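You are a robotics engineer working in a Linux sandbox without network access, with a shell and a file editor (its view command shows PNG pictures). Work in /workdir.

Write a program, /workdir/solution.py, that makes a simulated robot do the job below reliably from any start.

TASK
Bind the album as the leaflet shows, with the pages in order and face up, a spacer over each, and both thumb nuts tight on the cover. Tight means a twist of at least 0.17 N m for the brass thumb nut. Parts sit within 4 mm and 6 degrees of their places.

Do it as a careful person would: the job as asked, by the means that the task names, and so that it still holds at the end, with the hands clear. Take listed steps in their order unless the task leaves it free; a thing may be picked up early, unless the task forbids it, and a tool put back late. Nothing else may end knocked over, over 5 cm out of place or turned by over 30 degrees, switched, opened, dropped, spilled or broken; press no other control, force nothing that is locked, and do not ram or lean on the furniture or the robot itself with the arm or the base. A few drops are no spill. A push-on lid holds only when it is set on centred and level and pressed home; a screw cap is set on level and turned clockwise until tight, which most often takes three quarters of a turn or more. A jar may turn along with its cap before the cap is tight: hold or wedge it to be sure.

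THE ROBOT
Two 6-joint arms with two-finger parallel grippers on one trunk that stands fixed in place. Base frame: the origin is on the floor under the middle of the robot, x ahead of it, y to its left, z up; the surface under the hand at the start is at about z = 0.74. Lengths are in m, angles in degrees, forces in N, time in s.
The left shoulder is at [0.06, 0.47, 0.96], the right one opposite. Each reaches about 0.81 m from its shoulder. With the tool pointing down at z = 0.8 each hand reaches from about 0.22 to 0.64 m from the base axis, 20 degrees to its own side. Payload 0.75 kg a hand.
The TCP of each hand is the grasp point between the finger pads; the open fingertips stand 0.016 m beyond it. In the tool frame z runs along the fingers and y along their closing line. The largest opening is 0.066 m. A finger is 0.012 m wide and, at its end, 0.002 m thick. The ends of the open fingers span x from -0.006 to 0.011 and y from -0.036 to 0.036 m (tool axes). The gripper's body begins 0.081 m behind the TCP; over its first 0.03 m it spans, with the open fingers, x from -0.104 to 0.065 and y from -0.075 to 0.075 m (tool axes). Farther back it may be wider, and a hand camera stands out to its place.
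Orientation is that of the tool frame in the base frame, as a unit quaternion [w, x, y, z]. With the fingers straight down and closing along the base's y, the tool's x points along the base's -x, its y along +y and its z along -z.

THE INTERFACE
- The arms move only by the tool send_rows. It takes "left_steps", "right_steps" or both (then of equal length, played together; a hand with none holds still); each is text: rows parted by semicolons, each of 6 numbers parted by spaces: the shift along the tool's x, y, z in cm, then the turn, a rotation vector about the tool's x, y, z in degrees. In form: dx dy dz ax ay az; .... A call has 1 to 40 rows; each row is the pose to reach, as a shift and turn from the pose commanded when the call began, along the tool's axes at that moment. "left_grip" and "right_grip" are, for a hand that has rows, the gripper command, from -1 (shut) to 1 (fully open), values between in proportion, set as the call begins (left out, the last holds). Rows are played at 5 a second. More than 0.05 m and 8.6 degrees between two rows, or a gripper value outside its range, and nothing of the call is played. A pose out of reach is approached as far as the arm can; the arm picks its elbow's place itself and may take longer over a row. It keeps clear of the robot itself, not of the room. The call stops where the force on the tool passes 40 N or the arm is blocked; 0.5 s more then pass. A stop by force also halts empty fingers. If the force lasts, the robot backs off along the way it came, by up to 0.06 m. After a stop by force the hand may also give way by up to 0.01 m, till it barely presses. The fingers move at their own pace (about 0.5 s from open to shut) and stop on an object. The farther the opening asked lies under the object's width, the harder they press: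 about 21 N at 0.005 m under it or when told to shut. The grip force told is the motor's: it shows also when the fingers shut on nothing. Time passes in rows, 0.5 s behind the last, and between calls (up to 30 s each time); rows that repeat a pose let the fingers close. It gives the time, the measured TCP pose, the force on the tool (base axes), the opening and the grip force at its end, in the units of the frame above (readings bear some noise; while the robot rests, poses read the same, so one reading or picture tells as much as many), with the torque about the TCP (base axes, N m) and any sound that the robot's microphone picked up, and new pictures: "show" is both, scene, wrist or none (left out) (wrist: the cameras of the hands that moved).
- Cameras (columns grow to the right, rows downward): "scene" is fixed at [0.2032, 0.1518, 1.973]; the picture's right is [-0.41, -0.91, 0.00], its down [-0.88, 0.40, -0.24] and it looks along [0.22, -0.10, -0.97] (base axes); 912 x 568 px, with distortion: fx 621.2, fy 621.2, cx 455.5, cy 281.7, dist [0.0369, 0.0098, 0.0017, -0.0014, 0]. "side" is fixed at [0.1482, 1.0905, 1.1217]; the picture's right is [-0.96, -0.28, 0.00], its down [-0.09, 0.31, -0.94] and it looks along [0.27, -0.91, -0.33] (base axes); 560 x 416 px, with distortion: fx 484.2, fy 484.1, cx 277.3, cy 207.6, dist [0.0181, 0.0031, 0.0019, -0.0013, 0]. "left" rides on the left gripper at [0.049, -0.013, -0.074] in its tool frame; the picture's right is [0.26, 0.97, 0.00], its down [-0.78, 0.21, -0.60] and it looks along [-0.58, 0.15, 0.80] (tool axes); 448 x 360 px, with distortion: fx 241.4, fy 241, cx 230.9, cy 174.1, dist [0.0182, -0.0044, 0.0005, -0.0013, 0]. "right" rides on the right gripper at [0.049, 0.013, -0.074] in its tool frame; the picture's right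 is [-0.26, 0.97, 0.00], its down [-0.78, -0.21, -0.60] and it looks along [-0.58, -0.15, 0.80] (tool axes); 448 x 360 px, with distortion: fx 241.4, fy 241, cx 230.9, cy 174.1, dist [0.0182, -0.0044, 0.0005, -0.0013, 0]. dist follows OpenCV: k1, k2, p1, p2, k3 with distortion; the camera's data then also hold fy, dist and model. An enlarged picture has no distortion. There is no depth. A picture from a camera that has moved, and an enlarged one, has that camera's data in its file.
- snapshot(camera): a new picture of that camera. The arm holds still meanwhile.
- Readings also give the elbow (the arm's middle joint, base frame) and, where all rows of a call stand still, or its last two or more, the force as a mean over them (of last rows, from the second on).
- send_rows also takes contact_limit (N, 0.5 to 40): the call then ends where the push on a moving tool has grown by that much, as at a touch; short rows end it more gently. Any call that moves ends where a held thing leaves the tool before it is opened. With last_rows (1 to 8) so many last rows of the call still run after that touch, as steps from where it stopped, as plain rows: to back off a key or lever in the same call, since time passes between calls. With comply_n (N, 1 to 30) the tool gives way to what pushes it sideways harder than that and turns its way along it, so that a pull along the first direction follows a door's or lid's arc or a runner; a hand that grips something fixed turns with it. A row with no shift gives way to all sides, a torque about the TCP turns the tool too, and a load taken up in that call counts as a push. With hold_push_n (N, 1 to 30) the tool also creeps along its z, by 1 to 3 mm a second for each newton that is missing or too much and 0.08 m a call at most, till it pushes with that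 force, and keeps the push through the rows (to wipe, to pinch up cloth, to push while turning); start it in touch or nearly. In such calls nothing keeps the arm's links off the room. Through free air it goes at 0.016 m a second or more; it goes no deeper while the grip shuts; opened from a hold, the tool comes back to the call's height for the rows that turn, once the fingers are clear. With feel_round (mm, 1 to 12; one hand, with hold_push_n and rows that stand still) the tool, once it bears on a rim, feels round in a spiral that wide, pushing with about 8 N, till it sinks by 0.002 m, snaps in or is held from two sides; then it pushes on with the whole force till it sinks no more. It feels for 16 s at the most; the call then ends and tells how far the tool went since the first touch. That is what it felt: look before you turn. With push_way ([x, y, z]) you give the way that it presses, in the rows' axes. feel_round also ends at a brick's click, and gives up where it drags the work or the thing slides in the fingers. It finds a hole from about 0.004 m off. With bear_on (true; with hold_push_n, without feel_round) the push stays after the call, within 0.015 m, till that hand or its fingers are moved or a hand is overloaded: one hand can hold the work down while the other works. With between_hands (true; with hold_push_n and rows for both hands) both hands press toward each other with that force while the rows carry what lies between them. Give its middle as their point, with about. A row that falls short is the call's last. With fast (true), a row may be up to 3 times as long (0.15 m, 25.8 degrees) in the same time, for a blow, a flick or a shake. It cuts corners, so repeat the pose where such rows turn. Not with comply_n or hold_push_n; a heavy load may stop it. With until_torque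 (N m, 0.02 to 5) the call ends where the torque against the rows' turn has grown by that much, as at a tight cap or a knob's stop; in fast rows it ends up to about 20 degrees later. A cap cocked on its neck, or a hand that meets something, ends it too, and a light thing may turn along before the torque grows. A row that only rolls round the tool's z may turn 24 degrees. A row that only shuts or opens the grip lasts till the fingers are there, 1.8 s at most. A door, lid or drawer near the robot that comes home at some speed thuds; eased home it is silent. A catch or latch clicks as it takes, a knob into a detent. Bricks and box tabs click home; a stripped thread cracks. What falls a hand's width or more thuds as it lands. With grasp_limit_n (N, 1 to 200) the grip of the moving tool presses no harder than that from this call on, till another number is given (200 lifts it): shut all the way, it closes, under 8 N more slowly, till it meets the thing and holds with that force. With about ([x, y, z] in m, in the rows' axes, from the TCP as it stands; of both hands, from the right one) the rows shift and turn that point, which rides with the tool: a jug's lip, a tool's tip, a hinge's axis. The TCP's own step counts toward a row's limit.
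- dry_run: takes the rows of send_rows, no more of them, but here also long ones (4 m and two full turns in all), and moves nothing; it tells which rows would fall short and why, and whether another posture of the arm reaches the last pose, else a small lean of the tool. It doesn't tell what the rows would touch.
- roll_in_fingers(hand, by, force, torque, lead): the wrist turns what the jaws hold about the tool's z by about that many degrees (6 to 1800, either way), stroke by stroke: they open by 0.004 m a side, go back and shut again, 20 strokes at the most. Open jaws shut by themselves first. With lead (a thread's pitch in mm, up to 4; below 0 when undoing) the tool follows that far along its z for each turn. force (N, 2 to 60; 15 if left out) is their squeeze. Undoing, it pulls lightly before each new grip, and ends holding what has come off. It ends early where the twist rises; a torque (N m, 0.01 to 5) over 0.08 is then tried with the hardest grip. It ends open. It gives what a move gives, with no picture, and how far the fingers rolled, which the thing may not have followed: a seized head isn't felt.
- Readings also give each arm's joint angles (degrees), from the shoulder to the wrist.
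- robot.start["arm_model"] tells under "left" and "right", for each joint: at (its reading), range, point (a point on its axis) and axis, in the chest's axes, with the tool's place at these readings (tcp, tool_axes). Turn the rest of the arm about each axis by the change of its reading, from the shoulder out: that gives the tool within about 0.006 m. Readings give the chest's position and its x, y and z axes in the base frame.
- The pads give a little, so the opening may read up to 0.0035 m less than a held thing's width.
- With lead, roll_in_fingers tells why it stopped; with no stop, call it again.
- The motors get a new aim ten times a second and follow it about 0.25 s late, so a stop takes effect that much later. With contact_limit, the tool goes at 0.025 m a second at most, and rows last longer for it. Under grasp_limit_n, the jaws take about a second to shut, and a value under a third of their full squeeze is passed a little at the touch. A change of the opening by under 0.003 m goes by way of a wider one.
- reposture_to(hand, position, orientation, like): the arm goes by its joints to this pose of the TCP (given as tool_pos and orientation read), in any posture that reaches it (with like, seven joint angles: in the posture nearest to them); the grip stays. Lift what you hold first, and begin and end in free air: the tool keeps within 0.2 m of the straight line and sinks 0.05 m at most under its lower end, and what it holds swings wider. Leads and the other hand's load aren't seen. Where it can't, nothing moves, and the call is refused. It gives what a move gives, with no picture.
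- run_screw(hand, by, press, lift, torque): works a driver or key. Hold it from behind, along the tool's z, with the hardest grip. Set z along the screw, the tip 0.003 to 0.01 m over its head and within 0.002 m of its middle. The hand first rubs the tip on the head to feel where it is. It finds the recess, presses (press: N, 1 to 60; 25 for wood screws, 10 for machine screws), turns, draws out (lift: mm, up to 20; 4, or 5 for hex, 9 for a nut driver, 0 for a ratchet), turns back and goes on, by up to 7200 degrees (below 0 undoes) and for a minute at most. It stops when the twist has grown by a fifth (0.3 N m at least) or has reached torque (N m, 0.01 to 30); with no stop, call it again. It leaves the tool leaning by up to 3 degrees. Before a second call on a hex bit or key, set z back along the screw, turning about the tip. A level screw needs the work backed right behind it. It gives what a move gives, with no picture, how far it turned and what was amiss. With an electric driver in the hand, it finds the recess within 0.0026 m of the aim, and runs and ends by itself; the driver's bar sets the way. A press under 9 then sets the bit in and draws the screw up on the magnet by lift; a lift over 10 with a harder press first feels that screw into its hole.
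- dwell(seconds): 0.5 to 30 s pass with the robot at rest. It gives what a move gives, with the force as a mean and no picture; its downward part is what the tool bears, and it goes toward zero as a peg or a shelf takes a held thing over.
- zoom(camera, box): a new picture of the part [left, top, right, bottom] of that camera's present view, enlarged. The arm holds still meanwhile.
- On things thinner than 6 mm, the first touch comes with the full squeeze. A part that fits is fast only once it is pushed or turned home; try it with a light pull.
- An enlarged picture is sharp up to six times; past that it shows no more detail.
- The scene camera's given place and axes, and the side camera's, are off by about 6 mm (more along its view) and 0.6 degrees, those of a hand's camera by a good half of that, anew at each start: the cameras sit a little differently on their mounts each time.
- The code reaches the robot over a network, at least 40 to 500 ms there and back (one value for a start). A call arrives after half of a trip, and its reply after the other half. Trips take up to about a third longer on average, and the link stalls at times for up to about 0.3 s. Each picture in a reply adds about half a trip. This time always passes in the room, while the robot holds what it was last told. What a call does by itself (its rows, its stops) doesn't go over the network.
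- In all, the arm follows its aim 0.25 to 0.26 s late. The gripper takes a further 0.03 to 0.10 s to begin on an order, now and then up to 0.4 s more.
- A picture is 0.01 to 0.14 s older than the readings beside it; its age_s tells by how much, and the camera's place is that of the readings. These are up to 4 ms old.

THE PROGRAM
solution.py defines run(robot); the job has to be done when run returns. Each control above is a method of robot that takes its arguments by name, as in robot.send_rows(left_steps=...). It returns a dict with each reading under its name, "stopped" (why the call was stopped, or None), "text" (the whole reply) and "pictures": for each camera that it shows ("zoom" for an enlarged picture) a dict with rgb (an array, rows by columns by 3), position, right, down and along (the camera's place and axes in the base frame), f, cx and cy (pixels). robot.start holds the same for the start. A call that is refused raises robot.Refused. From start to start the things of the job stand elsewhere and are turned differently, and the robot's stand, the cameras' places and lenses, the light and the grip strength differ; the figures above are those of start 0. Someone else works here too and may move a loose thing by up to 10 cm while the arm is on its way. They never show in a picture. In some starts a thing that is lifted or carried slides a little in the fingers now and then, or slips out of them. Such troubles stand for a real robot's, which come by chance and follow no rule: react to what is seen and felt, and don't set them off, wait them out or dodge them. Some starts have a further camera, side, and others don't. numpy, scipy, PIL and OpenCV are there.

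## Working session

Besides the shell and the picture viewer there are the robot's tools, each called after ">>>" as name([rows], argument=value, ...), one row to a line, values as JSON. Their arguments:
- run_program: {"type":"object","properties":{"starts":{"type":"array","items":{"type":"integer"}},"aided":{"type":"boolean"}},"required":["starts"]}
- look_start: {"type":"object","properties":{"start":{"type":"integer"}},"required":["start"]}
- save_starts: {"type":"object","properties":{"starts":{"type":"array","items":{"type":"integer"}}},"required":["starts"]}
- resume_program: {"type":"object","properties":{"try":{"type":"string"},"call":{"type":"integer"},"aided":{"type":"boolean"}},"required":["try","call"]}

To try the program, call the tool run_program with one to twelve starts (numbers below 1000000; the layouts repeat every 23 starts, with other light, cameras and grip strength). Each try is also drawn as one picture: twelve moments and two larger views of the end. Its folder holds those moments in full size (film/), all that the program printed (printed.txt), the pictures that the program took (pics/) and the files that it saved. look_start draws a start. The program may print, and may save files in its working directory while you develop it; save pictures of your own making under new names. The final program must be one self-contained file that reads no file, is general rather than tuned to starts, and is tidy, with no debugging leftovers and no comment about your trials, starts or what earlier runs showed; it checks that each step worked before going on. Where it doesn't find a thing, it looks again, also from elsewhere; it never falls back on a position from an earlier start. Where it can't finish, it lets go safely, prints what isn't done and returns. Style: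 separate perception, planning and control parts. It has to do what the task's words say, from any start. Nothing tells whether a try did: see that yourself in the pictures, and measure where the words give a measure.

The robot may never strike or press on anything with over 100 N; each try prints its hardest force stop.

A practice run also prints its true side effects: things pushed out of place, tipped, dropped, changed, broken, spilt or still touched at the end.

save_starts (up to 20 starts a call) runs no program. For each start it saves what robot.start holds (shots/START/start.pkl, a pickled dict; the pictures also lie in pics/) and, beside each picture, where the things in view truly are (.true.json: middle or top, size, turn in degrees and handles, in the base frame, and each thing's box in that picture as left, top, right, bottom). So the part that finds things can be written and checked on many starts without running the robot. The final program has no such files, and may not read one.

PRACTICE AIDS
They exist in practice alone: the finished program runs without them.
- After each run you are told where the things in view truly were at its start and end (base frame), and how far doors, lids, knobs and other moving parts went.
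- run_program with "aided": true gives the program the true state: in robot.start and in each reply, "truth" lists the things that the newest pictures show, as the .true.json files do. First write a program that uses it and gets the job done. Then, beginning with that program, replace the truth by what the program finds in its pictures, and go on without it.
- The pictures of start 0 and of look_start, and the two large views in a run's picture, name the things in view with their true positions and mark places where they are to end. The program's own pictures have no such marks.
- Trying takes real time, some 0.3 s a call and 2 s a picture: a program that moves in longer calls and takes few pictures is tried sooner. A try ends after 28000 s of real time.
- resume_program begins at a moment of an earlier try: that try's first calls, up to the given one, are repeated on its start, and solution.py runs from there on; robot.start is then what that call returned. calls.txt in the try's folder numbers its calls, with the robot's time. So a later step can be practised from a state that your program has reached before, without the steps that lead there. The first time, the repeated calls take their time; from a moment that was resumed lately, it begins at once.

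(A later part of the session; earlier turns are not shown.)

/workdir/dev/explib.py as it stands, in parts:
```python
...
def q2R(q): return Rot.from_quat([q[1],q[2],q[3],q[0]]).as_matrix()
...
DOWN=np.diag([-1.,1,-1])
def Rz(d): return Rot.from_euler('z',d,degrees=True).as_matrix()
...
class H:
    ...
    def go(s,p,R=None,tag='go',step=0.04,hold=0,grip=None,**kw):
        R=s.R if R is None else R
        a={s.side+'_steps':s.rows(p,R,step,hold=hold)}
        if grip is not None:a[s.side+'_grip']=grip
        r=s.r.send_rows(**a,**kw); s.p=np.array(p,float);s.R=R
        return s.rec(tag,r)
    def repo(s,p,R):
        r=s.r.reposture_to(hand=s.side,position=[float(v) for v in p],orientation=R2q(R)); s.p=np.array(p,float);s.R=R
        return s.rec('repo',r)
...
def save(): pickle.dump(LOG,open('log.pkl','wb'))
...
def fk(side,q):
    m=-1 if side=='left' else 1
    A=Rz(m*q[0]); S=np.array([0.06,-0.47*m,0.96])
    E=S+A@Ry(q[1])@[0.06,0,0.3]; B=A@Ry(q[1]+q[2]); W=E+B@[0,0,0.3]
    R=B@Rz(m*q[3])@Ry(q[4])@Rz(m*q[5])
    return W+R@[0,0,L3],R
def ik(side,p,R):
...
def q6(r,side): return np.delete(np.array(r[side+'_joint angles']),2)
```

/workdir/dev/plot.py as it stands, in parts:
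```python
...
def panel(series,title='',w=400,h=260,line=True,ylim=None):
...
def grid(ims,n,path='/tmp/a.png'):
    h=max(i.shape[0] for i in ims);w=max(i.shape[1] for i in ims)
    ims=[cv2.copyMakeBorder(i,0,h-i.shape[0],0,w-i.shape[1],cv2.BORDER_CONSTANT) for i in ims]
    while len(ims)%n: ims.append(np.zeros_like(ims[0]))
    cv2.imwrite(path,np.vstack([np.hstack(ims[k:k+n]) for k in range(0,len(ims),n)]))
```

```bash
cd /workdir; cat > /tmp/t.py <<'E'
import sys; sys.path.insert(0,'/workdir/dev')
from explib import *; from plot import *
import glob
np.set_printoptions(precision=2,suppress=True,linewidth=200)
log=pickle.load(open(sorted(glob.glob('/workdir/runs/*/log.pkl'))[-1],'rb'))
L=[(tag,ik(side,p,R),q6(r,side),np.array(r[side+'_tool_pos'])*1000,r[side+'_force'],r[side+'_moment']) for tag,side,p,R,r in log if side=='left']
n=np.arange(len(L)-40)
ims=[panel([(n,[l[2][j]-l[1][j] for l in L[:-40]])],f'j{j} q-cmd',w=540) for j in range(6)]
ims+=[panel([(n[:56],[l[3][j] for l in L[:56]])],f'p{j}',w=540) for j in range(3)]
grid(ims,3)
for t in 'abcd':
    Q=np.array([l[2]-l[1] for l in L if l[0]==t]);P=np.array([l[3] for l in L if l[0]==t]);print(t,Q.mean(0),Q.std(0),P.std(0))
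E
python3 /tmp/t.py
```

```text
a [-0.24 -0.03  0.57 -0.14 -0.1  -0.83] [0.08 0.14 0.27 0.07 0.14 0.09] [0.61 0.81 1.06]
b [-0.02  1.64  1.21  0.04  0.24  0.09] [0.08 0.16 0.29 0.08 0.29 0.1 ] [1.09 0.55 1.15]
c [0.02 1.74 1.16 0.25 0.43 0.04] [0.13 0.25 0.53 0.12 0.29 0.16] [1.14 1.12 1.13]
d [-0.19  0.03  0.41 -0.15  0.09 -0.74] [0.09 0.27 0.33 0.09 0.27 0.15] [0.75 0.76 1.39]
```

View /tmp/a.png

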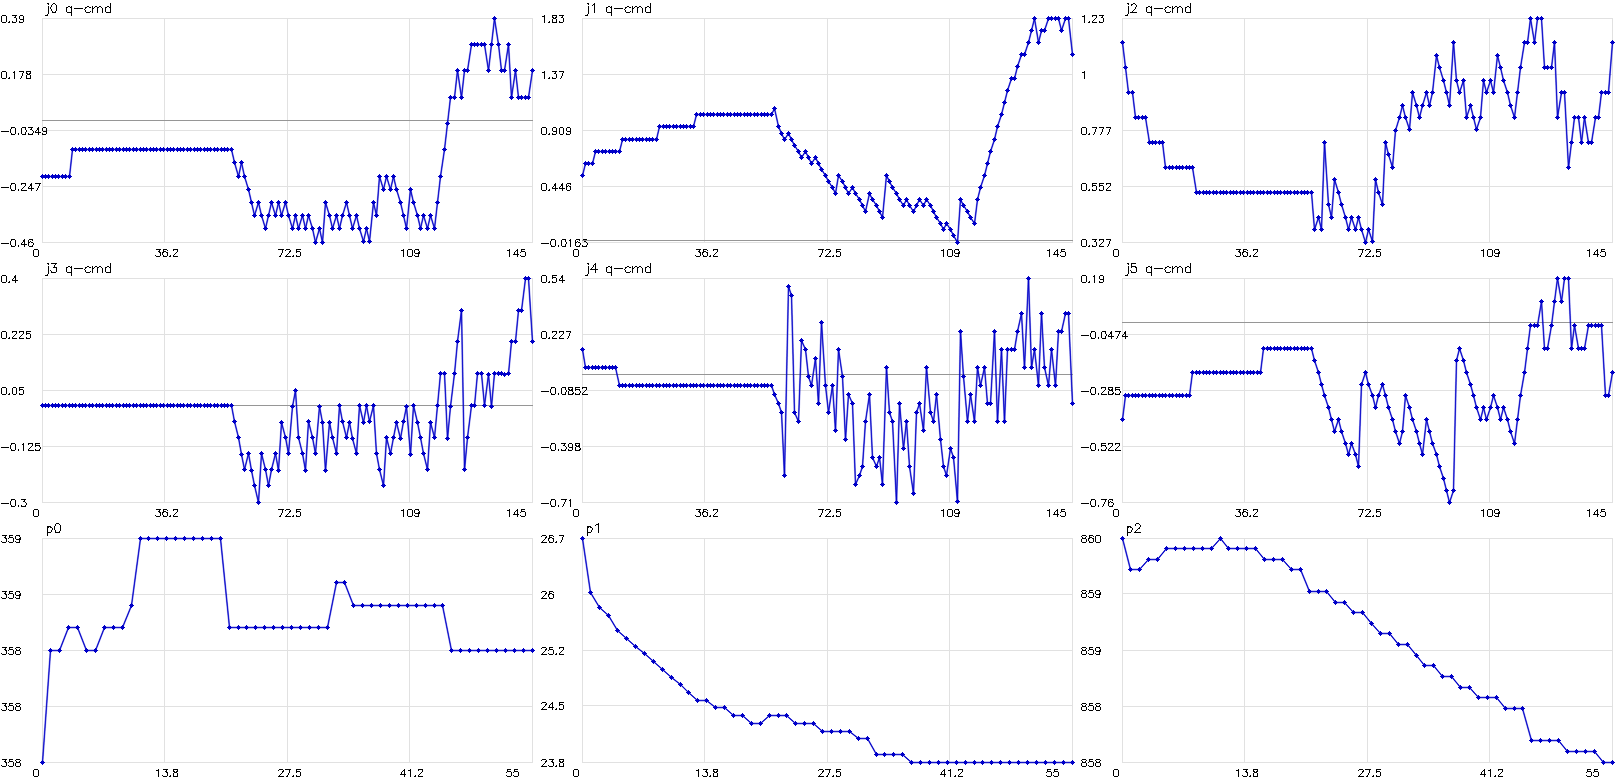

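```bash
cd /workdir; cat > dev/e4.py <<'E'
def run(robot):
    A=H(robot,'left');B=H(robot,'right')
    B.repo([0.30,-0.40,0.98],DOWN)
    side='left';p=[0.36,0.02,0.90]
    A.repo(p,DOWN); robot.dwell(seconds=15)
    for s in (0.002,0.02,0.05,0.1,0.2,0.4,0.8,1.6):
        for k in range(16): A.go(A.p+[0,0,-s/1000*(1 if k%2 else -1)],tag=f'z{s}')
    for s in (0.02,0.05,0.1,0.2,0.4):
        for k in range(8): A.go(A.p+[0,0,-s*0.01*(1 if k%2 else -1)],step=s/1000*1.0001,tag=f'slow{s}')
    for s in (0.01,0.03,0.1,0.3):
        for k in range(12): A.go(A.p,Rz(s*(1 if k%2 else -1))@A.R,tag=f'r{s}')
    save()
E
cat dev/explib.py dev/e4.py > solution.py
```

```text
(no output)
```

>>> run_program(starts=[5], aided=true)

```text
start 5: the program ran to its end; ended at 323 s after 219 calls; force stops 0; side effects: none; picture: runs/007_start5/film.png
truly, at the start (base frame, m): album back middle [0.509, 0.0, 0.777], turned 5.0 degrees; orange album page middle [0.406, 0.174, 0.745], turned -84.0 degrees; album spacer middle [0.607, -0.131, 0.744], turned 27.0 degrees; green album page middle [0.396, -0.242, 0.745], turned -89.0 degrees; album spacer middle [0.502, -0.105, 0.744], turned 87.0 degrees; purple album page middle [0.622, 0.405, 0.745], turned 88.0 degrees; album spacer middle [0.569, -0.323, 0.744], turned -121.0 degrees; yellow album page middle [0.434, 0.399, 0.745], turned -103.0 degrees; album spacer middle [0.709, -0.219, 0.744], turned -19.0 degrees; pink album page middle [0.6, 0.162, 0.745], turned 13.0 degrees; album spacer middle [0.734, -0.398, 0.744], turned 87.0 degrees; album cover middle [0.433, -0.434, 0.747], turned -95.0 degrees; brass thumb nut middle [0.35, -0.016, 0.746], turned 1.0 degrees; brass thumb nut middle [0.369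, -0.079, 0.746], turned -23.0 degrees
truly, at the end (base frame, m): album back middle [0.509, 0.0, 0.777], turned 5.0 degrees; orange album page middle [0.406, 0.174, 0.745], turned -84.0 degrees; album spacer middle [0.607, -0.131, 0.744], turned 27.0 degrees; green album page middle [0.396, -0.242, 0.745], turned -89.0 degrees; album spacer middle [0.502, -0.105, 0.744], turned 87.0 degrees; purple album page middle [0.622, 0.405, 0.745], turned 88.0 degrees; album spacer middle [0.569, -0.323, 0.744], turned -121.0 degrees; yellow album page middle [0.434, 0.399, 0.745], turned -103.0 degrees; album spacer middle [0.709, -0.219, 0.744], turned -19.0 degrees; pink album page middle [0.6, 0.162, 0.745], turned 13.0 degrees; album spacer middle [0.734, -0.398, 0.744], turned 87.0 degrees; album cover middle [0.433, -0.434, 0.747], turned -95.0 degrees; brass thumb nut middle [0.35, -0.016, 0.746], turned 1.0 degrees; brass thumb nut middle [0.369, -0.079, 0.746], turned -23.0 degrees
```

```bash
cd /workdir; cat > /tmp/t.py <<'E'
import sys; sys.path.insert(0,'/workdir/dev')
from explib import *; from plot import *
import glob
np.set_printoptions(precision=2,suppress=True,linewidth=200)
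log=pickle.load(open(sorted(glob.glob('/workdir/runs/*/log.pkl'))[-1],'rb'))
L=[(tag,ik(side,p,R),q6(r,side),np.array(r[side+'_tool_pos'])*1000,r[side+'_force'],r[side+'_moment']) for tag,side,p,R,r in log if side=='left']
n=np.arange(len(L))
ims=[panel([(n,[l[2][j] for l in L])],f'j{j} q',w=540,h=200) for j in range(6)]
ims+=[panel([(n,[l[3][j]-L[0][3][j] for l in L])],f'p{j}',w=540,h=200) for j in range(3)]
grid(ims,3)
for t in dict.fromkeys(l[0] for l in L):
    Q=np.array([l[2] for l in L if l[0]==t]);P=np.array([l[3] for l in L if l[0]==t])
    if len(Q)>1:print(t,np.diff(Q,axis=0).std(0),np.diff(P,axis=0).std(0))
E
python3 /tmp/t.py
```

```text
z0.002 [0.02 0.03 0.02 0.   0.02 0.02] [0.04 0.06 0.05]
z0.02 [0. 0. 0. 0. 0. 0.] [0.03 0.05 0.05]
z0.05 [0.   0.02 0.04 0.   0.04 0.02] [0.08 0.07 0.04]
z0.1 [0.   0.   0.02 0.   0.08 0.  ] [0.11 0.18 0.05]
z0.2 [0.   0.   0.02 0.   0.03 0.  ] [0.12 0.17 0.05]
z0.4 [0.   0.04 0.   0.   0.07 0.  ] [0.07 0.09 0.06]
z0.8 [0.   0.02 0.06 0.   0.02 0.  ] [0.05 0.08 0.05]
z1.6 [0.   0.   0.04 0.   0.15 0.05] [0.31 0.36 0.14]
slow0.02 [0.   0.03 0.05 0.   0.   0.03] [0.06 0.11 0.1 ]
slow0.05 [0.   0.05 0.05 0.   0.09 0.  ] [0.13 0.17 0.11]
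slow0.1 [0.   0.03 0.05 0.   0.16 0.  ] [0.26 0.42 0.09]
slow0.2 [0.   0.05 0.05 0.   0.22 0.  ] [0.35 0.47 0.1 ]
slow0.4 [0.   0.   0.05 0.   0.52 0.  ] [0.89 1.27 0.21]
r0.01 [0.   0.03 0.06 0.   0.03 0.  ] [0.07 0.06 0.27]
r0.03 [0.   0.   0.03 0.   0.03 0.  ] [0.04 0.06 0.05]
r0.1 [0.   0.   0.05 0.   0.05 0.  ] [0.04 0.07 0.12]
r0.3 [0.05 0.   0.05 0.   0.06 0.03] [0.07 0.08 0.1 ]
```

View /tmp/a.png

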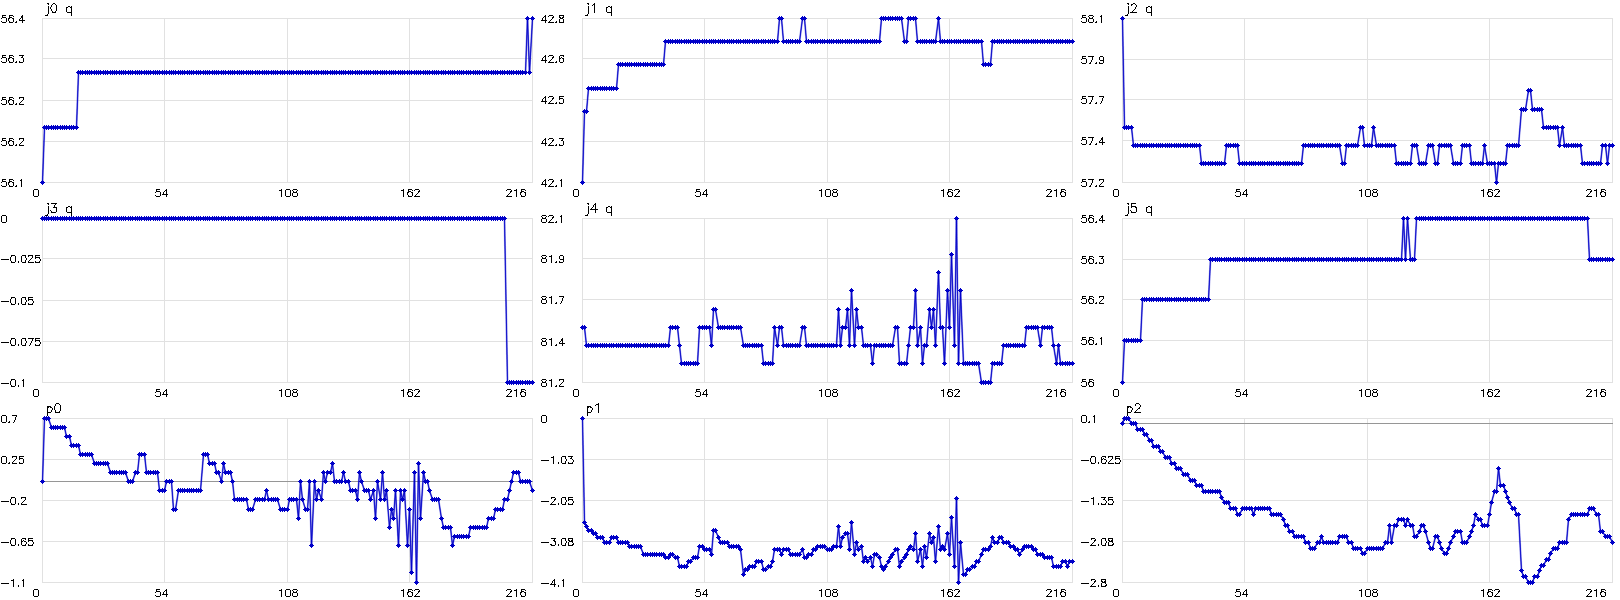

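```bash
cd /workdir; cat >> dev/explib.py <<'E'
def jac(side,q):
    p,R=fk(side,q);J=np.zeros((6,6))
    for j in range(6):
        d=np.array(q,float);d[j]+=1e-3;p2,R2=fk(side,d)
        J[:3,j]=(p2-p)/np.radians(1e-3);J[3:,j]=Rot.from_matrix(R2@R.T).as_rotvec()/np.radians(1e-3)
    return J
E
cat > /tmp/t.py <<'E'
import sys; sys.path.insert(0,'/workdir/dev')
from explib import *; from plot import *
import glob
np.set_printoptions(precision=2,suppress=True,linewidth=200)
log=pickle.load(open('/workdir/runs/006_start5/log.pkl','rb'))
L=[(tag,ik(side,p,R),q6(r,side),jac(side,q6(r,side)).T@np.r_[r[side+'_force'],r[side+'_moment']]) for tag,side,p,R,r in log if side=='left']
n=np.arange(len(L))
ims=[panel([(n,[l[3][j] for l in L])],f'j{j} tau',w=540,h=200) for j in range(6)]
ims+=[panel([([l[2][j]-l[1][j] for l in L[a:b]],[l[3][j] for l in L[a:b]]) for a,b in ((0,56),(56,146),(146,200))],f'j{j} tau vs q-cmd',w=540,h=250,line=False) for j in range(6)]
grid(ims,3)
E
python3 /tmp/t.py
```

```text
(no output)
```

View /tmp/a.png

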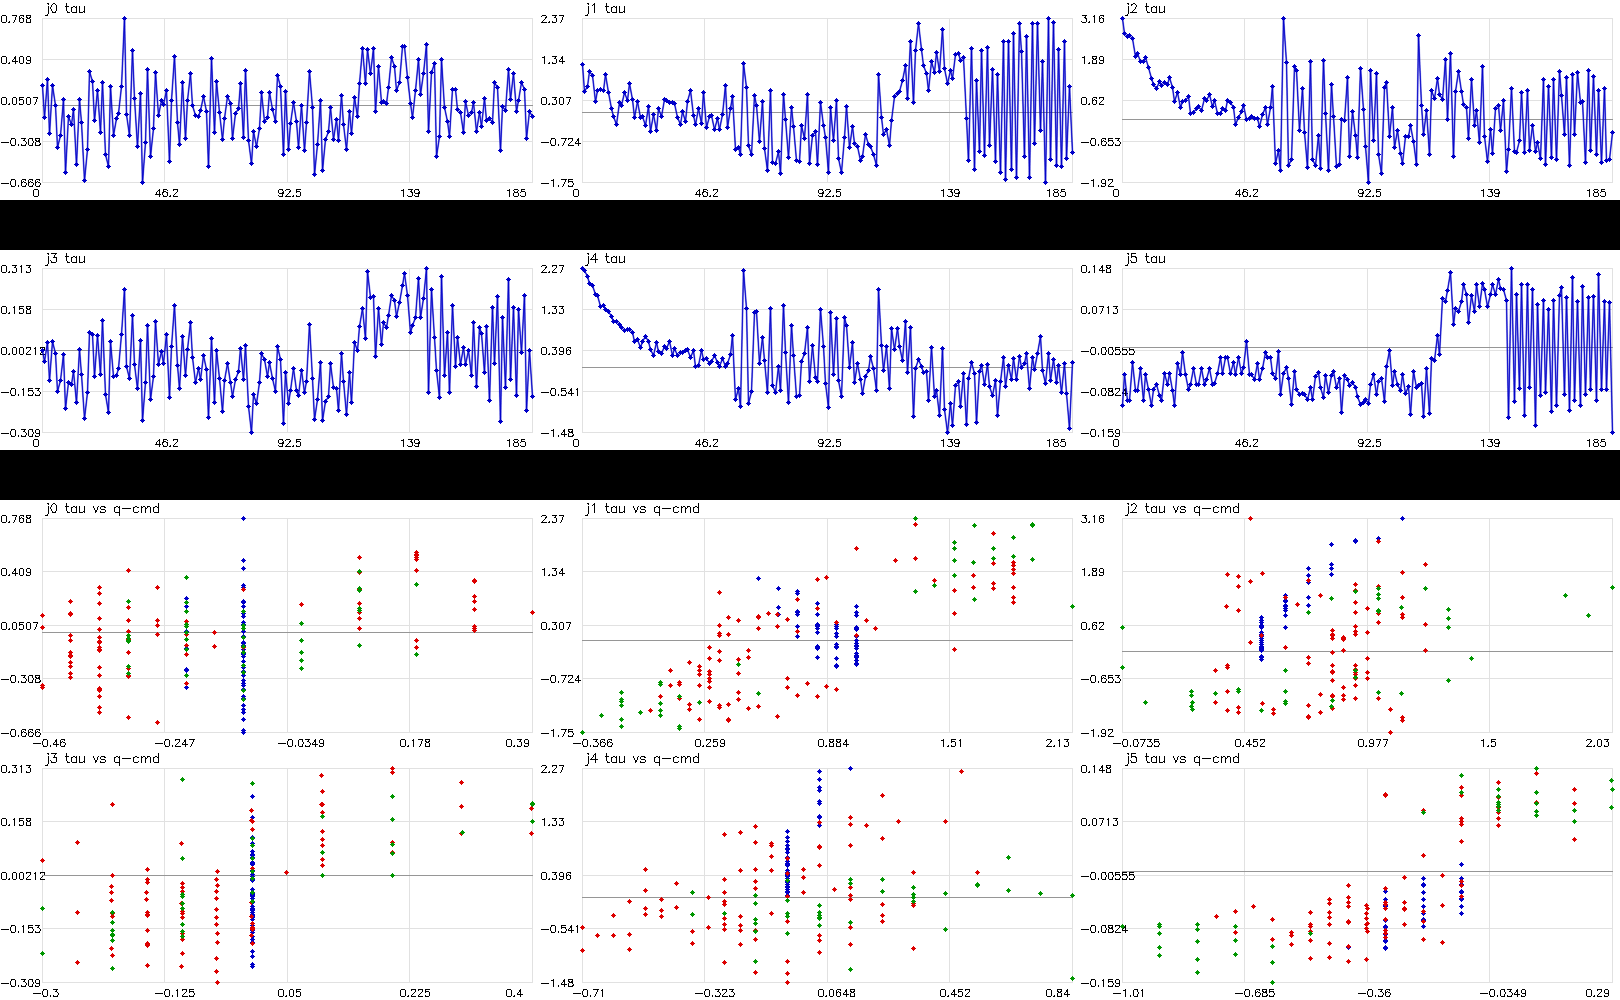

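```bash
cd /workdir; cat > dev/e5.py <<'E'
def run(robot):
    A=H(robot,'left');B=H(robot,'right')
    B.repo([0.30,-0.40,0.98],DOWN)
    side='left';p=[0.36,0.02,0.90]
    q0=ik(side,p,DOWN)
    def goq(q,tag,**kw): A.go(*fk(side,q),tag=tag,**kw)
    for j in (5,4,0):
      for rep in range(2):
        e=np.eye(6)[j]
        A.repo(*fk(side,q0-3*e)); goq(q0,'pre');robot.dwell(seconds=10)
        for k in range(40): goq(q0+e*0.1*k,f'j{j}')
    save()
E
cat dev/explib.py dev/e5.py > solution.py
```

```text
(no output)
```

>>> run_program(starts=[5], aided=true)

```text
start 5: the program ran to its end; ended at 340 s after 259 calls; force stops 0; side effects: none; picture: runs/008_start5/film.png
truly, at the start (base frame, m): album back middle [0.509, 0.0, 0.777], turned 5.0 degrees; orange album page middle [0.406, 0.174, 0.745], turned -84.0 degrees; album spacer middle [0.607, -0.131, 0.744], turned 27.0 degrees; green album page middle [0.396, -0.242, 0.745], turned -89.0 degrees; album spacer middle [0.502, -0.105, 0.744], turned 87.0 degrees; purple album page middle [0.622, 0.405, 0.745], turned 88.0 degrees; album spacer middle [0.569, -0.323, 0.744], turned -121.0 degrees; yellow album page middle [0.434, 0.399, 0.745], turned -103.0 degrees; album spacer middle [0.709, -0.219, 0.744], turned -19.0 degrees; pink album page middle [0.6, 0.162, 0.745], turned 13.0 degrees; album spacer middle [0.734, -0.398, 0.744], turned 87.0 degrees; album cover middle [0.433, -0.434, 0.747], turned -95.0 degrees; brass thumb nut middle [0.35, -0.016, 0.746], turned 1.0 degrees; brass thumb nut middle [0.369, -0.079, 0.746], turned -23.0 degrees
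truly, at the end (base frame, m): album back middle [0.509, 0.0, 0.777], turned 5.0 degrees; orange album page middle [0.406, 0.174, 0.745], turned -84.0 degrees; album spacer middle [0.607, -0.131, 0.744], turned 27.0 degrees; green album page middle [0.396, -0.242, 0.745], turned -89.0 degrees; album spacer middle [0.502, -0.105, 0.744], turned 87.0 degrees; purple album page middle [0.622, 0.405, 0.745], turned 88.0 degrees; album spacer middle [0.569, -0.323, 0.744], turned -121.0 degrees; yellow album page middle [0.434, 0.399, 0.745], turned -103.0 degrees; album spacer middle [0.709, -0.219, 0.744], turned -19.0 degrees; pink album page middle [0.6, 0.162, 0.745], turned 13.0 degrees; album spacer middle [0.734, -0.398, 0.744], turned 87.0 degrees; album cover middle [0.433, -0.434, 0.747], turned -95.0 degrees; brass thumb nut middle [0.35, -0.016, 0.746], turned 1.0 degrees; brass thumb nut middle [0.369, -0.079, 0.746], turned -23.0 degrees
```

```bash
cd /workdir; cat > /tmp/t.py <<'E'
import sys; sys.path.insert(0,'/workdir/dev')
from explib import *; from plot import *
import glob
np.set_printoptions(precision=2,suppress=True,linewidth=200)
log=pickle.load(open(sorted(glob.glob('/workdir/runs/*/log.pkl'))[-1],'rb'))
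L=[(tag,ik(side,p,R),q6(r,side),np.array(r[side+'_tool_pos'])*1000-p*1000,r[side+'_force'],r[side+'_moment']) for tag,side,p,R,r in log if side=='left' and tag[0]=='j']
n=np.arange(len(L))
ims=[panel([(n,[l[2][j]-l[1][j] for l in L])],f'j{j} q-cmd',w=540,h=200) for j in range(6)]
ims+=[panel([(n,[l[3][j] for l in L])],f'p{j}',w=540,h=200) for j in range(3)]
ims+=[panel([(n,[l[5][j] for l in L])],f'M{j}',w=540,h=200) for j in range(3)]
grid(ims,3)
E
python3 /tmp/t.py
```

```text
(no output)
```

View /tmp/a.png

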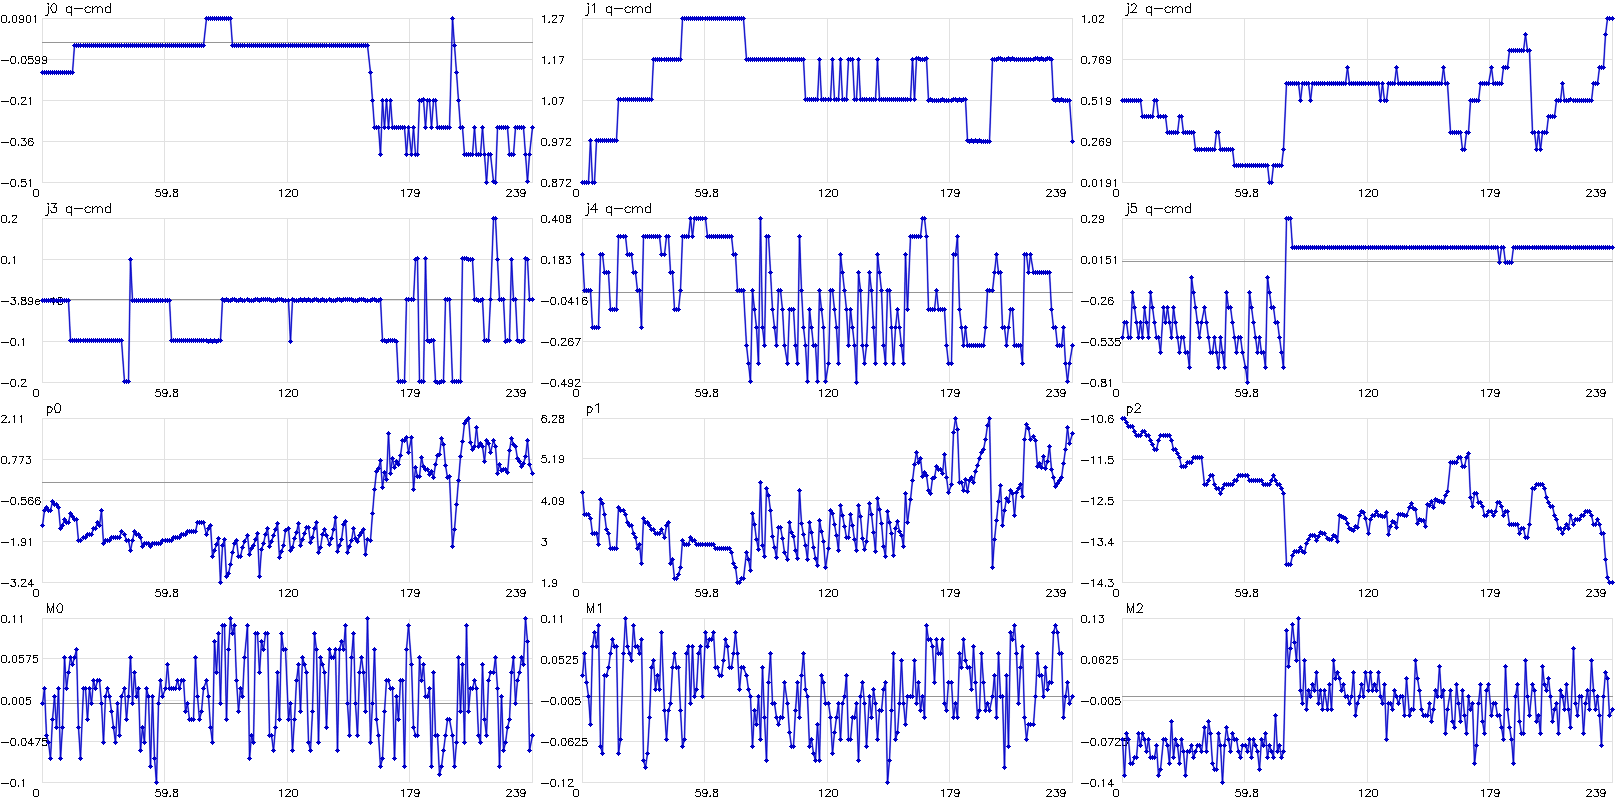

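```bash
cd /workdir; cat > /tmp/t.py <<'E'
import sys; sys.path.insert(0,'/workdir/dev')
from explib import *; from plot import *
import glob
np.set_printoptions(precision=2,suppress=True,linewidth=200)
log=pickle.load(open(sorted(glob.glob('/workdir/runs/*/log.pkl'))[-1],'rb'))
L=[(tag,ik(side,p,R),q6(r,side),np.array(r[side+'_tool_pos'])*1000,r[side+'_force'],r[side+'_moment'],ik(side,r[side+'_tool_pos'],q2R(r[side+'_orientation']))) for tag,side,p,R,r in log if side=='left' and tag[0]=='j']
for a,b in ((2,30),(120,145),(200,225)):
  for l in L[a:b]:
    J=jac('left',l[2]); print(l[0],l[2],l[3],'tau345',J[3:,3:].T@l[5],'tau012',J[:3,:3].T@l[4])
  print()
E
python3 /tmp/t.py
```

```text
j5 [56.2 42.5 57.4  0.  81.5 56.1] [359.2  23.7 889.3] tau345 [ 0.03 -0.02 -0.06] tau012 [0.18 0.01 0.36]
j5 [56.2 42.5 57.4  0.  81.5 56.1] [359.1  23.7 889.2] tau345 [ 0.02 -0.04 -0.07] tau012 [0.09 0.22 0.45]
j5 [56.2 42.6 57.4  0.  81.5 56.2] [359.1  23.6 889.2] tau345 [-0.01 -0.08 -0.11] tau012 [-0.12  0.25  1.05]
j5 [56.2 42.5 57.4  0.  81.3 56.6] [359.4  23.2 889.2] tau345 [ 0.05  0.02 -0.11] tau012 [-0.16 -0.62 -0.58]
j5 [56.2 42.5 57.4  0.  81.3 56.6] [359.3  23.2 889.1] tau345 [ 0.05  0.06 -0.1 ] tau012 [-0.36 -0.57 -0.56]
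j5 [56.2 42.6 57.4  0.  81.3 56.6] [359.3  23.2 889. ] tau345 [ 0.06  0.01 -0.1 ] tau012 [-0.36  0.04  0.31]
j5 [56.2 42.6 57.4  0.  81.3 56.6] [359.2  22.9 889. ] tau345 [ 0.06  0.07 -0.06] tau012 [-0.28 -0.2  -0.05]
j5 [56.2 42.6 57.4  0.  81.7 56.8] [358.5  24.1 889. ] tau345 [-0.03 -0.1  -0.08] tau012 [0.11 0.49 2.04]
j5 [56.2 42.6 57.3  0.  81.7 56.8] [358.6  24.  889.1] tau345 [-0.06 -0.07 -0.06] tau012 [-0.14  0.79  2.16]
j5 [56.2 42.6 57.3  0.  81.6 57.1] [358.8  23.7 889.1] tau345 [-0.02  0.07 -0.07] tau012 [0.29 0.27 1.27]
j5 [56.2 42.6 57.3  0.  81.6 57.1] [358.7  23.3 889. ] tau345 [-0.    0.03 -0.09] tau012 [-0.2   0.44  1.08]
j5 [56.2 42.6 57.3  0.  81.6 57.1] [358.7  23.2 889. ] tau345 [-0.    0.06 -0.07] tau012 [-0.15  0.39  1.07]
j5 [56.2 42.6 57.3 -0.1 81.4 57.5] [359.   22.8 888.9] tau345 [-0.    0.08 -0.1 ] tau012 [-0.01 -0.22 -0.3 ]
j5 [56.2 42.6 57.3 -0.1 81.4 57.5] [358.9  22.8 888.8] tau345 [ 0.02  0.09 -0.1 ] tau012 [-0.34 -0.56 -0.67]
j5 [56.3 42.6 57.4 -0.1 81.4 57.5] [358.8  22.8 888.7] tau345 [ 0.01  0.09 -0.1 ] tau012 [-0.24 -0.35 -0.28]
j5 [56.3 42.6 57.4 -0.1 81.4 57.5] [358.8  22.8 888.7] tau345 [ 0.01  0.1  -0.08] tau012 [-0.39 -0.56 -0.69]
j5 [56.3 42.7 57.3 -0.1 81.8 57.6] [358.1  23.9 888.9] tau345 [-0.07 -0.07 -0.13] tau012 [-0.18  0.9   2.36]
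j5 [56.3 42.7 57.3 -0.1 81.8 57.6] [358.1  23.8 889. ] tau345 [-0.03 -0.09 -0.12] tau012 [0.38 0.84 2.3 ]
j5 [56.3 42.7 57.3 -0.1 81.8 58. ] [358.2  23.8 889. ] tau345 [ 0.03  0.05 -0.07] tau012 [-0.12  0.28  1.45]
j5 [56.3 42.7 57.3 -0.1 81.8 58. ] [358.2  23.7 889. ] tau345 [ 0.07  0.08 -0.07] tau012 [0.04 0.56 1.31]
j5 [56.3 42.7 57.2 -0.1 81.7 58.2] [358.3  23.5 889. ] tau345 [ 0.05  0.02 -0.08] tau012 [-0.3   0.19  0.82]
j5 [56.3 42.7 57.2 -0.1 81.7 58.2] [358.3  23.4 889. ] tau345 [ 0.02  0.05 -0.11] tau012 [ 0.22 -0.2   0.41]
j5 [56.3 42.7 57.2 -0.1 81.7 58.2] [358.3  23.4 888.9] tau345 [ 0.03  0.03 -0.04] tau012 [-0.31  0.2   0.72]
j5 [56.3 42.7 57.2 -0.1 81.6 58.5] [358.5  23.2 888.7] tau345 [ 0.05  0.08 -0.1 ] tau012 [-0.33  0.09  0.47]
j5 [56.3 42.7 57.2 -0.1 81.6 58.5] [358.5  23.1 888.7] tau345 [ 0.03  0.06 -0.07] tau012 [0.01 0.38 0.7 ]
j5 [56.3 42.7 57.2 -0.1 81.5 58.5] [358.7  22.8 888.6] tau345 [ 0.03  0.06 -0.08] tau012 [-0.54 -1.04 -0.93]
j5 [56.3 42.7 57.3 -0.1 81.5 58.5] [358.6  22.9 888.5] tau345 [ 0.01  0.06 -0.11] tau012 [ 0.12 -0.91 -0.79]
j5 [56.3 42.7 57.3 -0.1 81.3 58.7] [359.1  22.4 888.3] tau345 [ 0.05  0.04 -0.07] tau012 [-0.25 -0.7  -1.65]

j4 [56.3 42.7 57.5  0.  81.1 56.4] [358.5  22.8 886.8] tau345 [ 0.   -0.02  0.01] tau012 [-0.22 -0.05 -0.16]
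j4 [56.3 42.7 57.5 -0.1 81.6 56.4] [357.6  24.1 887.1] tau345 [-0.02 -0.02  0.04] tau012 [0.19 0.77 1.42]
j4 [56.3 42.8 57.5  0.  81.7 56.4] [357.5  24.3 887.2] tau345 [-0.03 -0.09  0.01] tau012 [-0.31  0.75  1.63]
j4 [56.3 42.7 57.5  0.  81.7 56.4] [357.6  24.3 887.2] tau345 [-0.03 -0.04  0.02] tau012 [0.07 0.24 0.2 ]
j4 [56.3 42.7 57.5  0.  81.7 56.4] [357.6  24.3 887.3] tau345 [-0.04  0.01  0.01] tau012 [0.1  0.23 0.33]
j4 [56.3 42.7 57.5  0.  81.6 56.4] [357.7  24.2 887.2] tau345 [-0.03  0.04  0.04] tau012 [-0.07 -0.72 -1.69]
j4 [56.3 42.8 57.4  0.  82.3 56.4] [356.8  25.7 887.2] tau345 [-0.04 -0.04  0.  ] tau012 [0.16 1.1  2.38]
j4 [56.3 42.7 57.5  0.  82.3 56.4] [356.8  25.7 887.2] tau345 [-0.04  0.04 -0.01] tau012 [0.18 0.66 0.71]
j4 [56.3 42.7 57.4  0.  82.3 56.4] [356.8  25.7 887.2] tau345 [-0.02  0.04  0.02] tau012 [-0.25  0.06  0.38]
j4 [56.3 42.7 57.4  0.  82.3 56.4] [356.8  25.7 887.3] tau345 [-0.01  0.05 -0.07] tau012 [-0.24 -0.19 -0.04]
j4 [56.3 42.8 57.5  0.  82.2 56.4] [356.6  26.  886.8] tau345 [-0.02 -0.07 -0.01] tau012 [-0.1   0.89  1.5 ]
j4 [56.3 42.8 57.5  0.  82.5 56.4] [355.9  26.9 887. ] tau345 [-0.02 -0.08 -0.01] tau012 [0.01 0.25 1.17]
j4 [56.3 42.8 57.5  0.  82.5 56.4] [355.9  26.9 887.1] tau345 [-0.02 -0.02 -0.02] tau012 [-0.16  0.79  1.33]
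j4 [56.3 42.7 57.5  0.  82.5 56.4] [356.   26.8 887.1] tau345 [-0.07  0.06  0.01] tau012 [ 0.03 -0.99 -1.7 ]
j4 [56.3 42.7 57.6  0.  82.4 56.4] [356.   26.8 887. ] tau345 [-0.05  0.05  0.  ] tau012 [-0.09 -0.89 -1.96]
j4 [56.3 42.8 57.5  0.  83.1 56.4] [354.8  28.3 887.3] tau345 [-0.05 -0.09 -0.01] tau012 [-0.3   1.36  2.37]
j4 [56.3 42.7 57.5  0.  83.1 56.4] [354.8  28.3 887.3] tau345 [-0.03  0.05  0.  ] tau012 [-0.07  0.37  0.51]
j4 [56.3 42.7 57.5  0.  82.9 56.4] [355.   28.  887.3] tau345 [-0.01  0.05  0.  ] tau012 [ 0.02 -0.78 -1.78]
j4 [56.3 42.7 57.5  0.  82.9 56.4] [355.   28.  887.3] tau345 [-0.04  0.03 -0.03] tau012 [-0.18 -0.44 -0.9 ]
j4 [56.3 42.7 57.5  0.  83.1 56.4] [354.6  28.5 887.3] tau345 [-0.04 -0.06  0.03] tau012 [0.31 0.59 0.78]
j4 [56.3 42.7 57.5  0.  83.6 56.4] [354.1  29.8 887.5] tau345 [-0.04  0.06 -0.03] tau012 [-0.28  0.23  0.33]
j4 [56.3 42.7 57.5  0.  83.6 56.4] [354.1  29.8 887.6] tau345 [-0.06  0.03 -0.02] tau012 [ 0.1  -0.04  0.34]
j4 [56.3 42.7 57.5  0.  83.5 56.4] [354.2  29.6 887.5] tau345 [-0.03  0.06 -0.02] tau012 [-0.03 -0.39 -1.5 ]
j4 [56.3 42.7 57.5  0.  83.4 56.4] [354.4  29.4 887.5] tau345 [-0.04  0.05  0.06] tau012 [-0.18 -0.49 -1.08]
j4 [56.3 42.8 57.5  0.  84.1 56.4] [353.1  31.1 887.2] tau345 [-0.01 -0.08  0.03] tau012 [-0.16  1.29  2.44]

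j0 [56.4 42.8 57.2 -0.2 81.5 56.4] [357.9  22.3 887.8] tau345 [ 0.03 -0.03  0.02] tau012 [0.22 0.5  1.25]
j0 [56.4 42.8 57.2 -0.2 81.6 56.4] [357.7  22.5 887.8] tau345 [ 0.07 -0.05  0.01] tau012 [-0.36  0.65  1.79]
j0 [56.4 42.8 57.1 -0.2 81.7 56.4] [357.7  22.5 887.9] tau345 [-0.   -0.06 -0.04] tau012 [-0.19  0.92  1.96]
j0 [56.4 42.8 57.2 -0.2 81.6 56.4] [357.7  22.5 887.9] tau345 [ 0.01  0.08 -0.03] tau012 [-0.36 -0.36  0.02]
j0 [56.4 42.8 57.1 -0.2 81.6 56.4] [357.7  22.4 887.9] tau345 [-0.   -0.01 -0.06] tau012 [-0.27 -0.08  0.5 ]
j0 [56.5 42.8 57.2  0.1 81.3 56.4] [357.4  20.8 887.9] tau345 [-0.02  0.04  0.05] tau012 [-0.04 -0.77 -1.39]
j0 [56.5 42.8 57.2  0.1 81.3 56.4] [357.2  20.7 887.8] tau345 [-0.05 -0.1   0.02] tau012 [ 0.26 -0.5   0.  ]
j0 [56.6 42.8 57.2  0.1 81.2 56.4] [356.5  20.5 887.6] tau345 [-0.03  0.1   0.01] tau012 [-0.4  -0.72 -1.38]
j0 [56.7 42.8 57.3  0.1 81.3 56.4] [355.8  19.9 887.5] tau345 [-0.05 -0.05  0.03] tau012 [-0.33 -0.56 -1.  ]
j0 [56.8 42.8 57.3  0.1 81.4 56.4] [354.2  19.7 887.4] tau345 [ 0.06  0.07 -0.  ] tau012 [-0.16 -0.21 -0.71]
j0 [56.9 42.8 57.3  0.1 81.4 56.4] [353.2  19.1 887.4] tau345 [ 0.05  0.06 -0.04] tau012 [-0.   -0.75 -0.56]
j0 [57.1 42.8 57.3  0.  81.2 56.4] [352.5  18.  887.2] tau345 [ 0.06  0.08 -0.02] tau012 [ 0.03 -1.04 -1.88]
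j0 [57.1 42.8 57.4  0.  81.2 56.4] [352.3  18.1 887.1] tau345 [ 0.04  0.05 -0.01] tau012 [-0.31 -1.01 -1.77]
j0 [57.2 42.8 57.4  0.  81.2 56.4] [350.9  17.7 886.9] tau345 [ 0.   -0.04 -0.06] tau012 [-0.46 -0.53 -1.34]
j0 [57.3 42.8 57.4  0.  81.2 56.4] [350.2  17.3 886.9] tau345 [ 0.06 -0.02  0.01] tau012 [-0.11 -0.1  -0.18]
j0 [57.5 42.8 57.5  0.  81.1 56.4] [349.3  16.5 886.8] tau345 [ 0.03  0.08 -0.  ] tau012 [-0.2 -1.4 -2.3]
j0 [57.5 42.8 57.4 -0.1 81.7 56.4] [348.   17.5 886.9] tau345 [-0.02 -0.03 -0.02] tau012 [-0.27  0.92  1.62]
j0 [57.5 42.8 57.4 -0.1 81.7 56.4] [347.9  17.4 887. ] tau345 [-0.03 -0.07  0.02] tau012 [-0.05  0.77  1.24]
j0 [57.7 42.8 57.4 -0.1 81.6 56.4] [347.   16.8 886.9] tau345 [-0.05  0.   -0.02] tau012 [-0.19  0.49  0.9 ]
j0 [57.8 42.8 57.4  0.  81.7 56.4] [345.9  16.  887.2] tau345 [-0.06  0.01 -0.05] tau012 [-0.55  0.13  0.46]
j0 [57.8 42.8 57.4  0.2 81.6 56.4] [345.5  15.6 887. ] tau345 [-0.04  0.01  0.08] tau012 [-0.42  0.07  0.38]
j0 [57.9 42.8 57.4  0.2 81.6 56.4] [344.5  15.  887.1] tau345 [-0.03  0.05 -0.01] tau012 [-0.16 -0.56 -0.52]
j0 [58.2 42.8 57.4  0.1 81.6 56.4] [342.8  13.8 887.1] tau345 [ 0.03  0.05 -0.03] tau012 [0.21 0.68 1.25]
j0 [58.3 42.8 57.4  0.  81.6 56.4] [342.3  13.4 887.1] tau345 [ 0.07 -0.05 -0.  ] tau012 [-0.11  0.27  1.07]
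j0 [58.4 42.8 57.4  0.  81.6 56.4] [341.3  12.8 887.2] tau345 [ 0.02  0.02 -0.  ] tau012 [-0.07 -0.21 -0.11]
```

```bash
cd /workdir; cat > dev/e6.py <<'E'
def run(robot):
    A=H(robot,'left');B=H(robot,'right')
    B.repo([0.30,-0.40,0.98],DOWN)
    side='left';p=[0.36,0.02,0.90]
    A.repo(p,DOWN);robot.dwell(seconds=20)
    for k in range(50): A.go(p,Rz(1*(k%2))@DOWN,tag='y1')
    for k in range(50): A.go(p,Rz(6*(k%2))@DOWN,tag='y6')
    for k in range(50): A.go(p,Rz(0.02*k)@DOWN,tag='y.02')
    for k in range(50): A.go(np.array(p)+[0.0001*k,0,0],DOWN,tag='x.1')
    for k in range(50): A.go(np.array(p)+[0.005,0,0],Rz(0.5*(k%2))@DOWN,tag='y.5',hold=4)
    p=[0.36,0.35,0.90]
    A.repo(p,DOWN);robot.dwell(seconds=20)
    for k in range(50): A.go(p,Rz(1*(k%2))@DOWN,tag='y1b')
    save()
E
cat dev/explib.py dev/e6.py > solution.py
```

```text
(no output)
```

>>> run_program(starts=[5], aided=true)

```text
start 5: the program ran to its end; ended at 411 s after 305 calls; force stops 0; side effects: none; picture: runs/009_start5/film.png
truly, at the start (base frame, m): album back middle [0.509, 0.0, 0.777], turned 5.0 degrees; orange album page middle [0.406, 0.174, 0.745], turned -84.0 degrees; album spacer middle [0.607, -0.131, 0.744], turned 27.0 degrees; green album page middle [0.396, -0.242, 0.745], turned -89.0 degrees; album spacer middle [0.502, -0.105, 0.744], turned 87.0 degrees; purple album page middle [0.622, 0.405, 0.745], turned 88.0 degrees; album spacer middle [0.569, -0.323, 0.744], turned -121.0 degrees; yellow album page middle [0.434, 0.399, 0.745], turned -103.0 degrees; album spacer middle [0.709, -0.219, 0.744], turned -19.0 degrees; pink album page middle [0.6, 0.162, 0.745], turned 13.0 degrees; album spacer middle [0.734, -0.398,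 0.744], turned 87.0 degrees; album cover middle [0.433, -0.434, 0.747], turned -95.0 degrees; brass thumb nut middle [0.35, -0.016, 0.746], turned 1.0 degrees; brass thumb nut middle [0.369, -0.079, 0.746], turned -23.0 degrees
truly, at the end (base frame, m): album back middle [0.509, 0.0, 0.777], turned 5.0 degrees; orange album page middle [0.406, 0.174, 0.745], turned -84.0 degrees; album spacer middle [0.607, -0.131, 0.744], turned 27.0 degrees; green album page middle [0.396, -0.242, 0.745], turned -89.0 degrees; album spacer middle [0.502, -0.105, 0.744], turned 87.0 degrees; purple album page middle [0.622, 0.405, 0.745], turned 88.0 degrees; album spacer middle [0.569, -0.323, 0.744], turned -121.0 degrees; yellow album page middle [0.434, 0.399, 0.745], turned -103.0 degrees; album spacer middle [0.709, -0.219, 0.744], turned -19.0 degrees; pink album page middle [0.6, 0.162, 0.745], turned 13.0 degrees; album spacer middle [0.734, -0.398, 0.744], turned 87.0 degrees; album cover middle [0.433, -0.434, 0.747], turned -95.0 degrees; brass thumb nut middle [0.35, -0.016, 0.746], turned 1.0 degrees; brass thumb nut middle [0.369, -0.079, 0.746], turned -23.0 degrees
```

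```bash
cd /workdir; cat > /tmp/t.py <<'E'
import sys; sys.path.insert(0,'/workdir/dev')
from explib import *; from plot import *
import glob
np.set_printoptions(precision=2,suppress=True,linewidth=200)
log=pickle.load(open(sorted(glob.glob('/workdir/runs/*/log.pkl'))[-1],'rb'))
L=[(tag,ik(side,p,R),q6(r,side),np.array(r[side+'_tool_pos'])*1000-p*1000,r[side+'_force'],r[side+'_moment']) for tag,side,p,R,r in log if side=='left' and tag!='repo']
n=np.arange(len(L))
ims=[panel([(n,[l[2][j]-l[1][j] for l in L])],f'j{j} q-cmd',w=800,h=170) for j in range(6)]
ims+=[panel([(n,[l[3][j] for l in L])],f'p{j}',w=800,h=170) for j in range(3)]
ims+=[panel([(n,[l[4][j] for l in L])],f'F{j}',w=800,h=170) for j in range(3)]
grid(ims,2)
E
python3 /tmp/t.py
```

```text
(no output)
```

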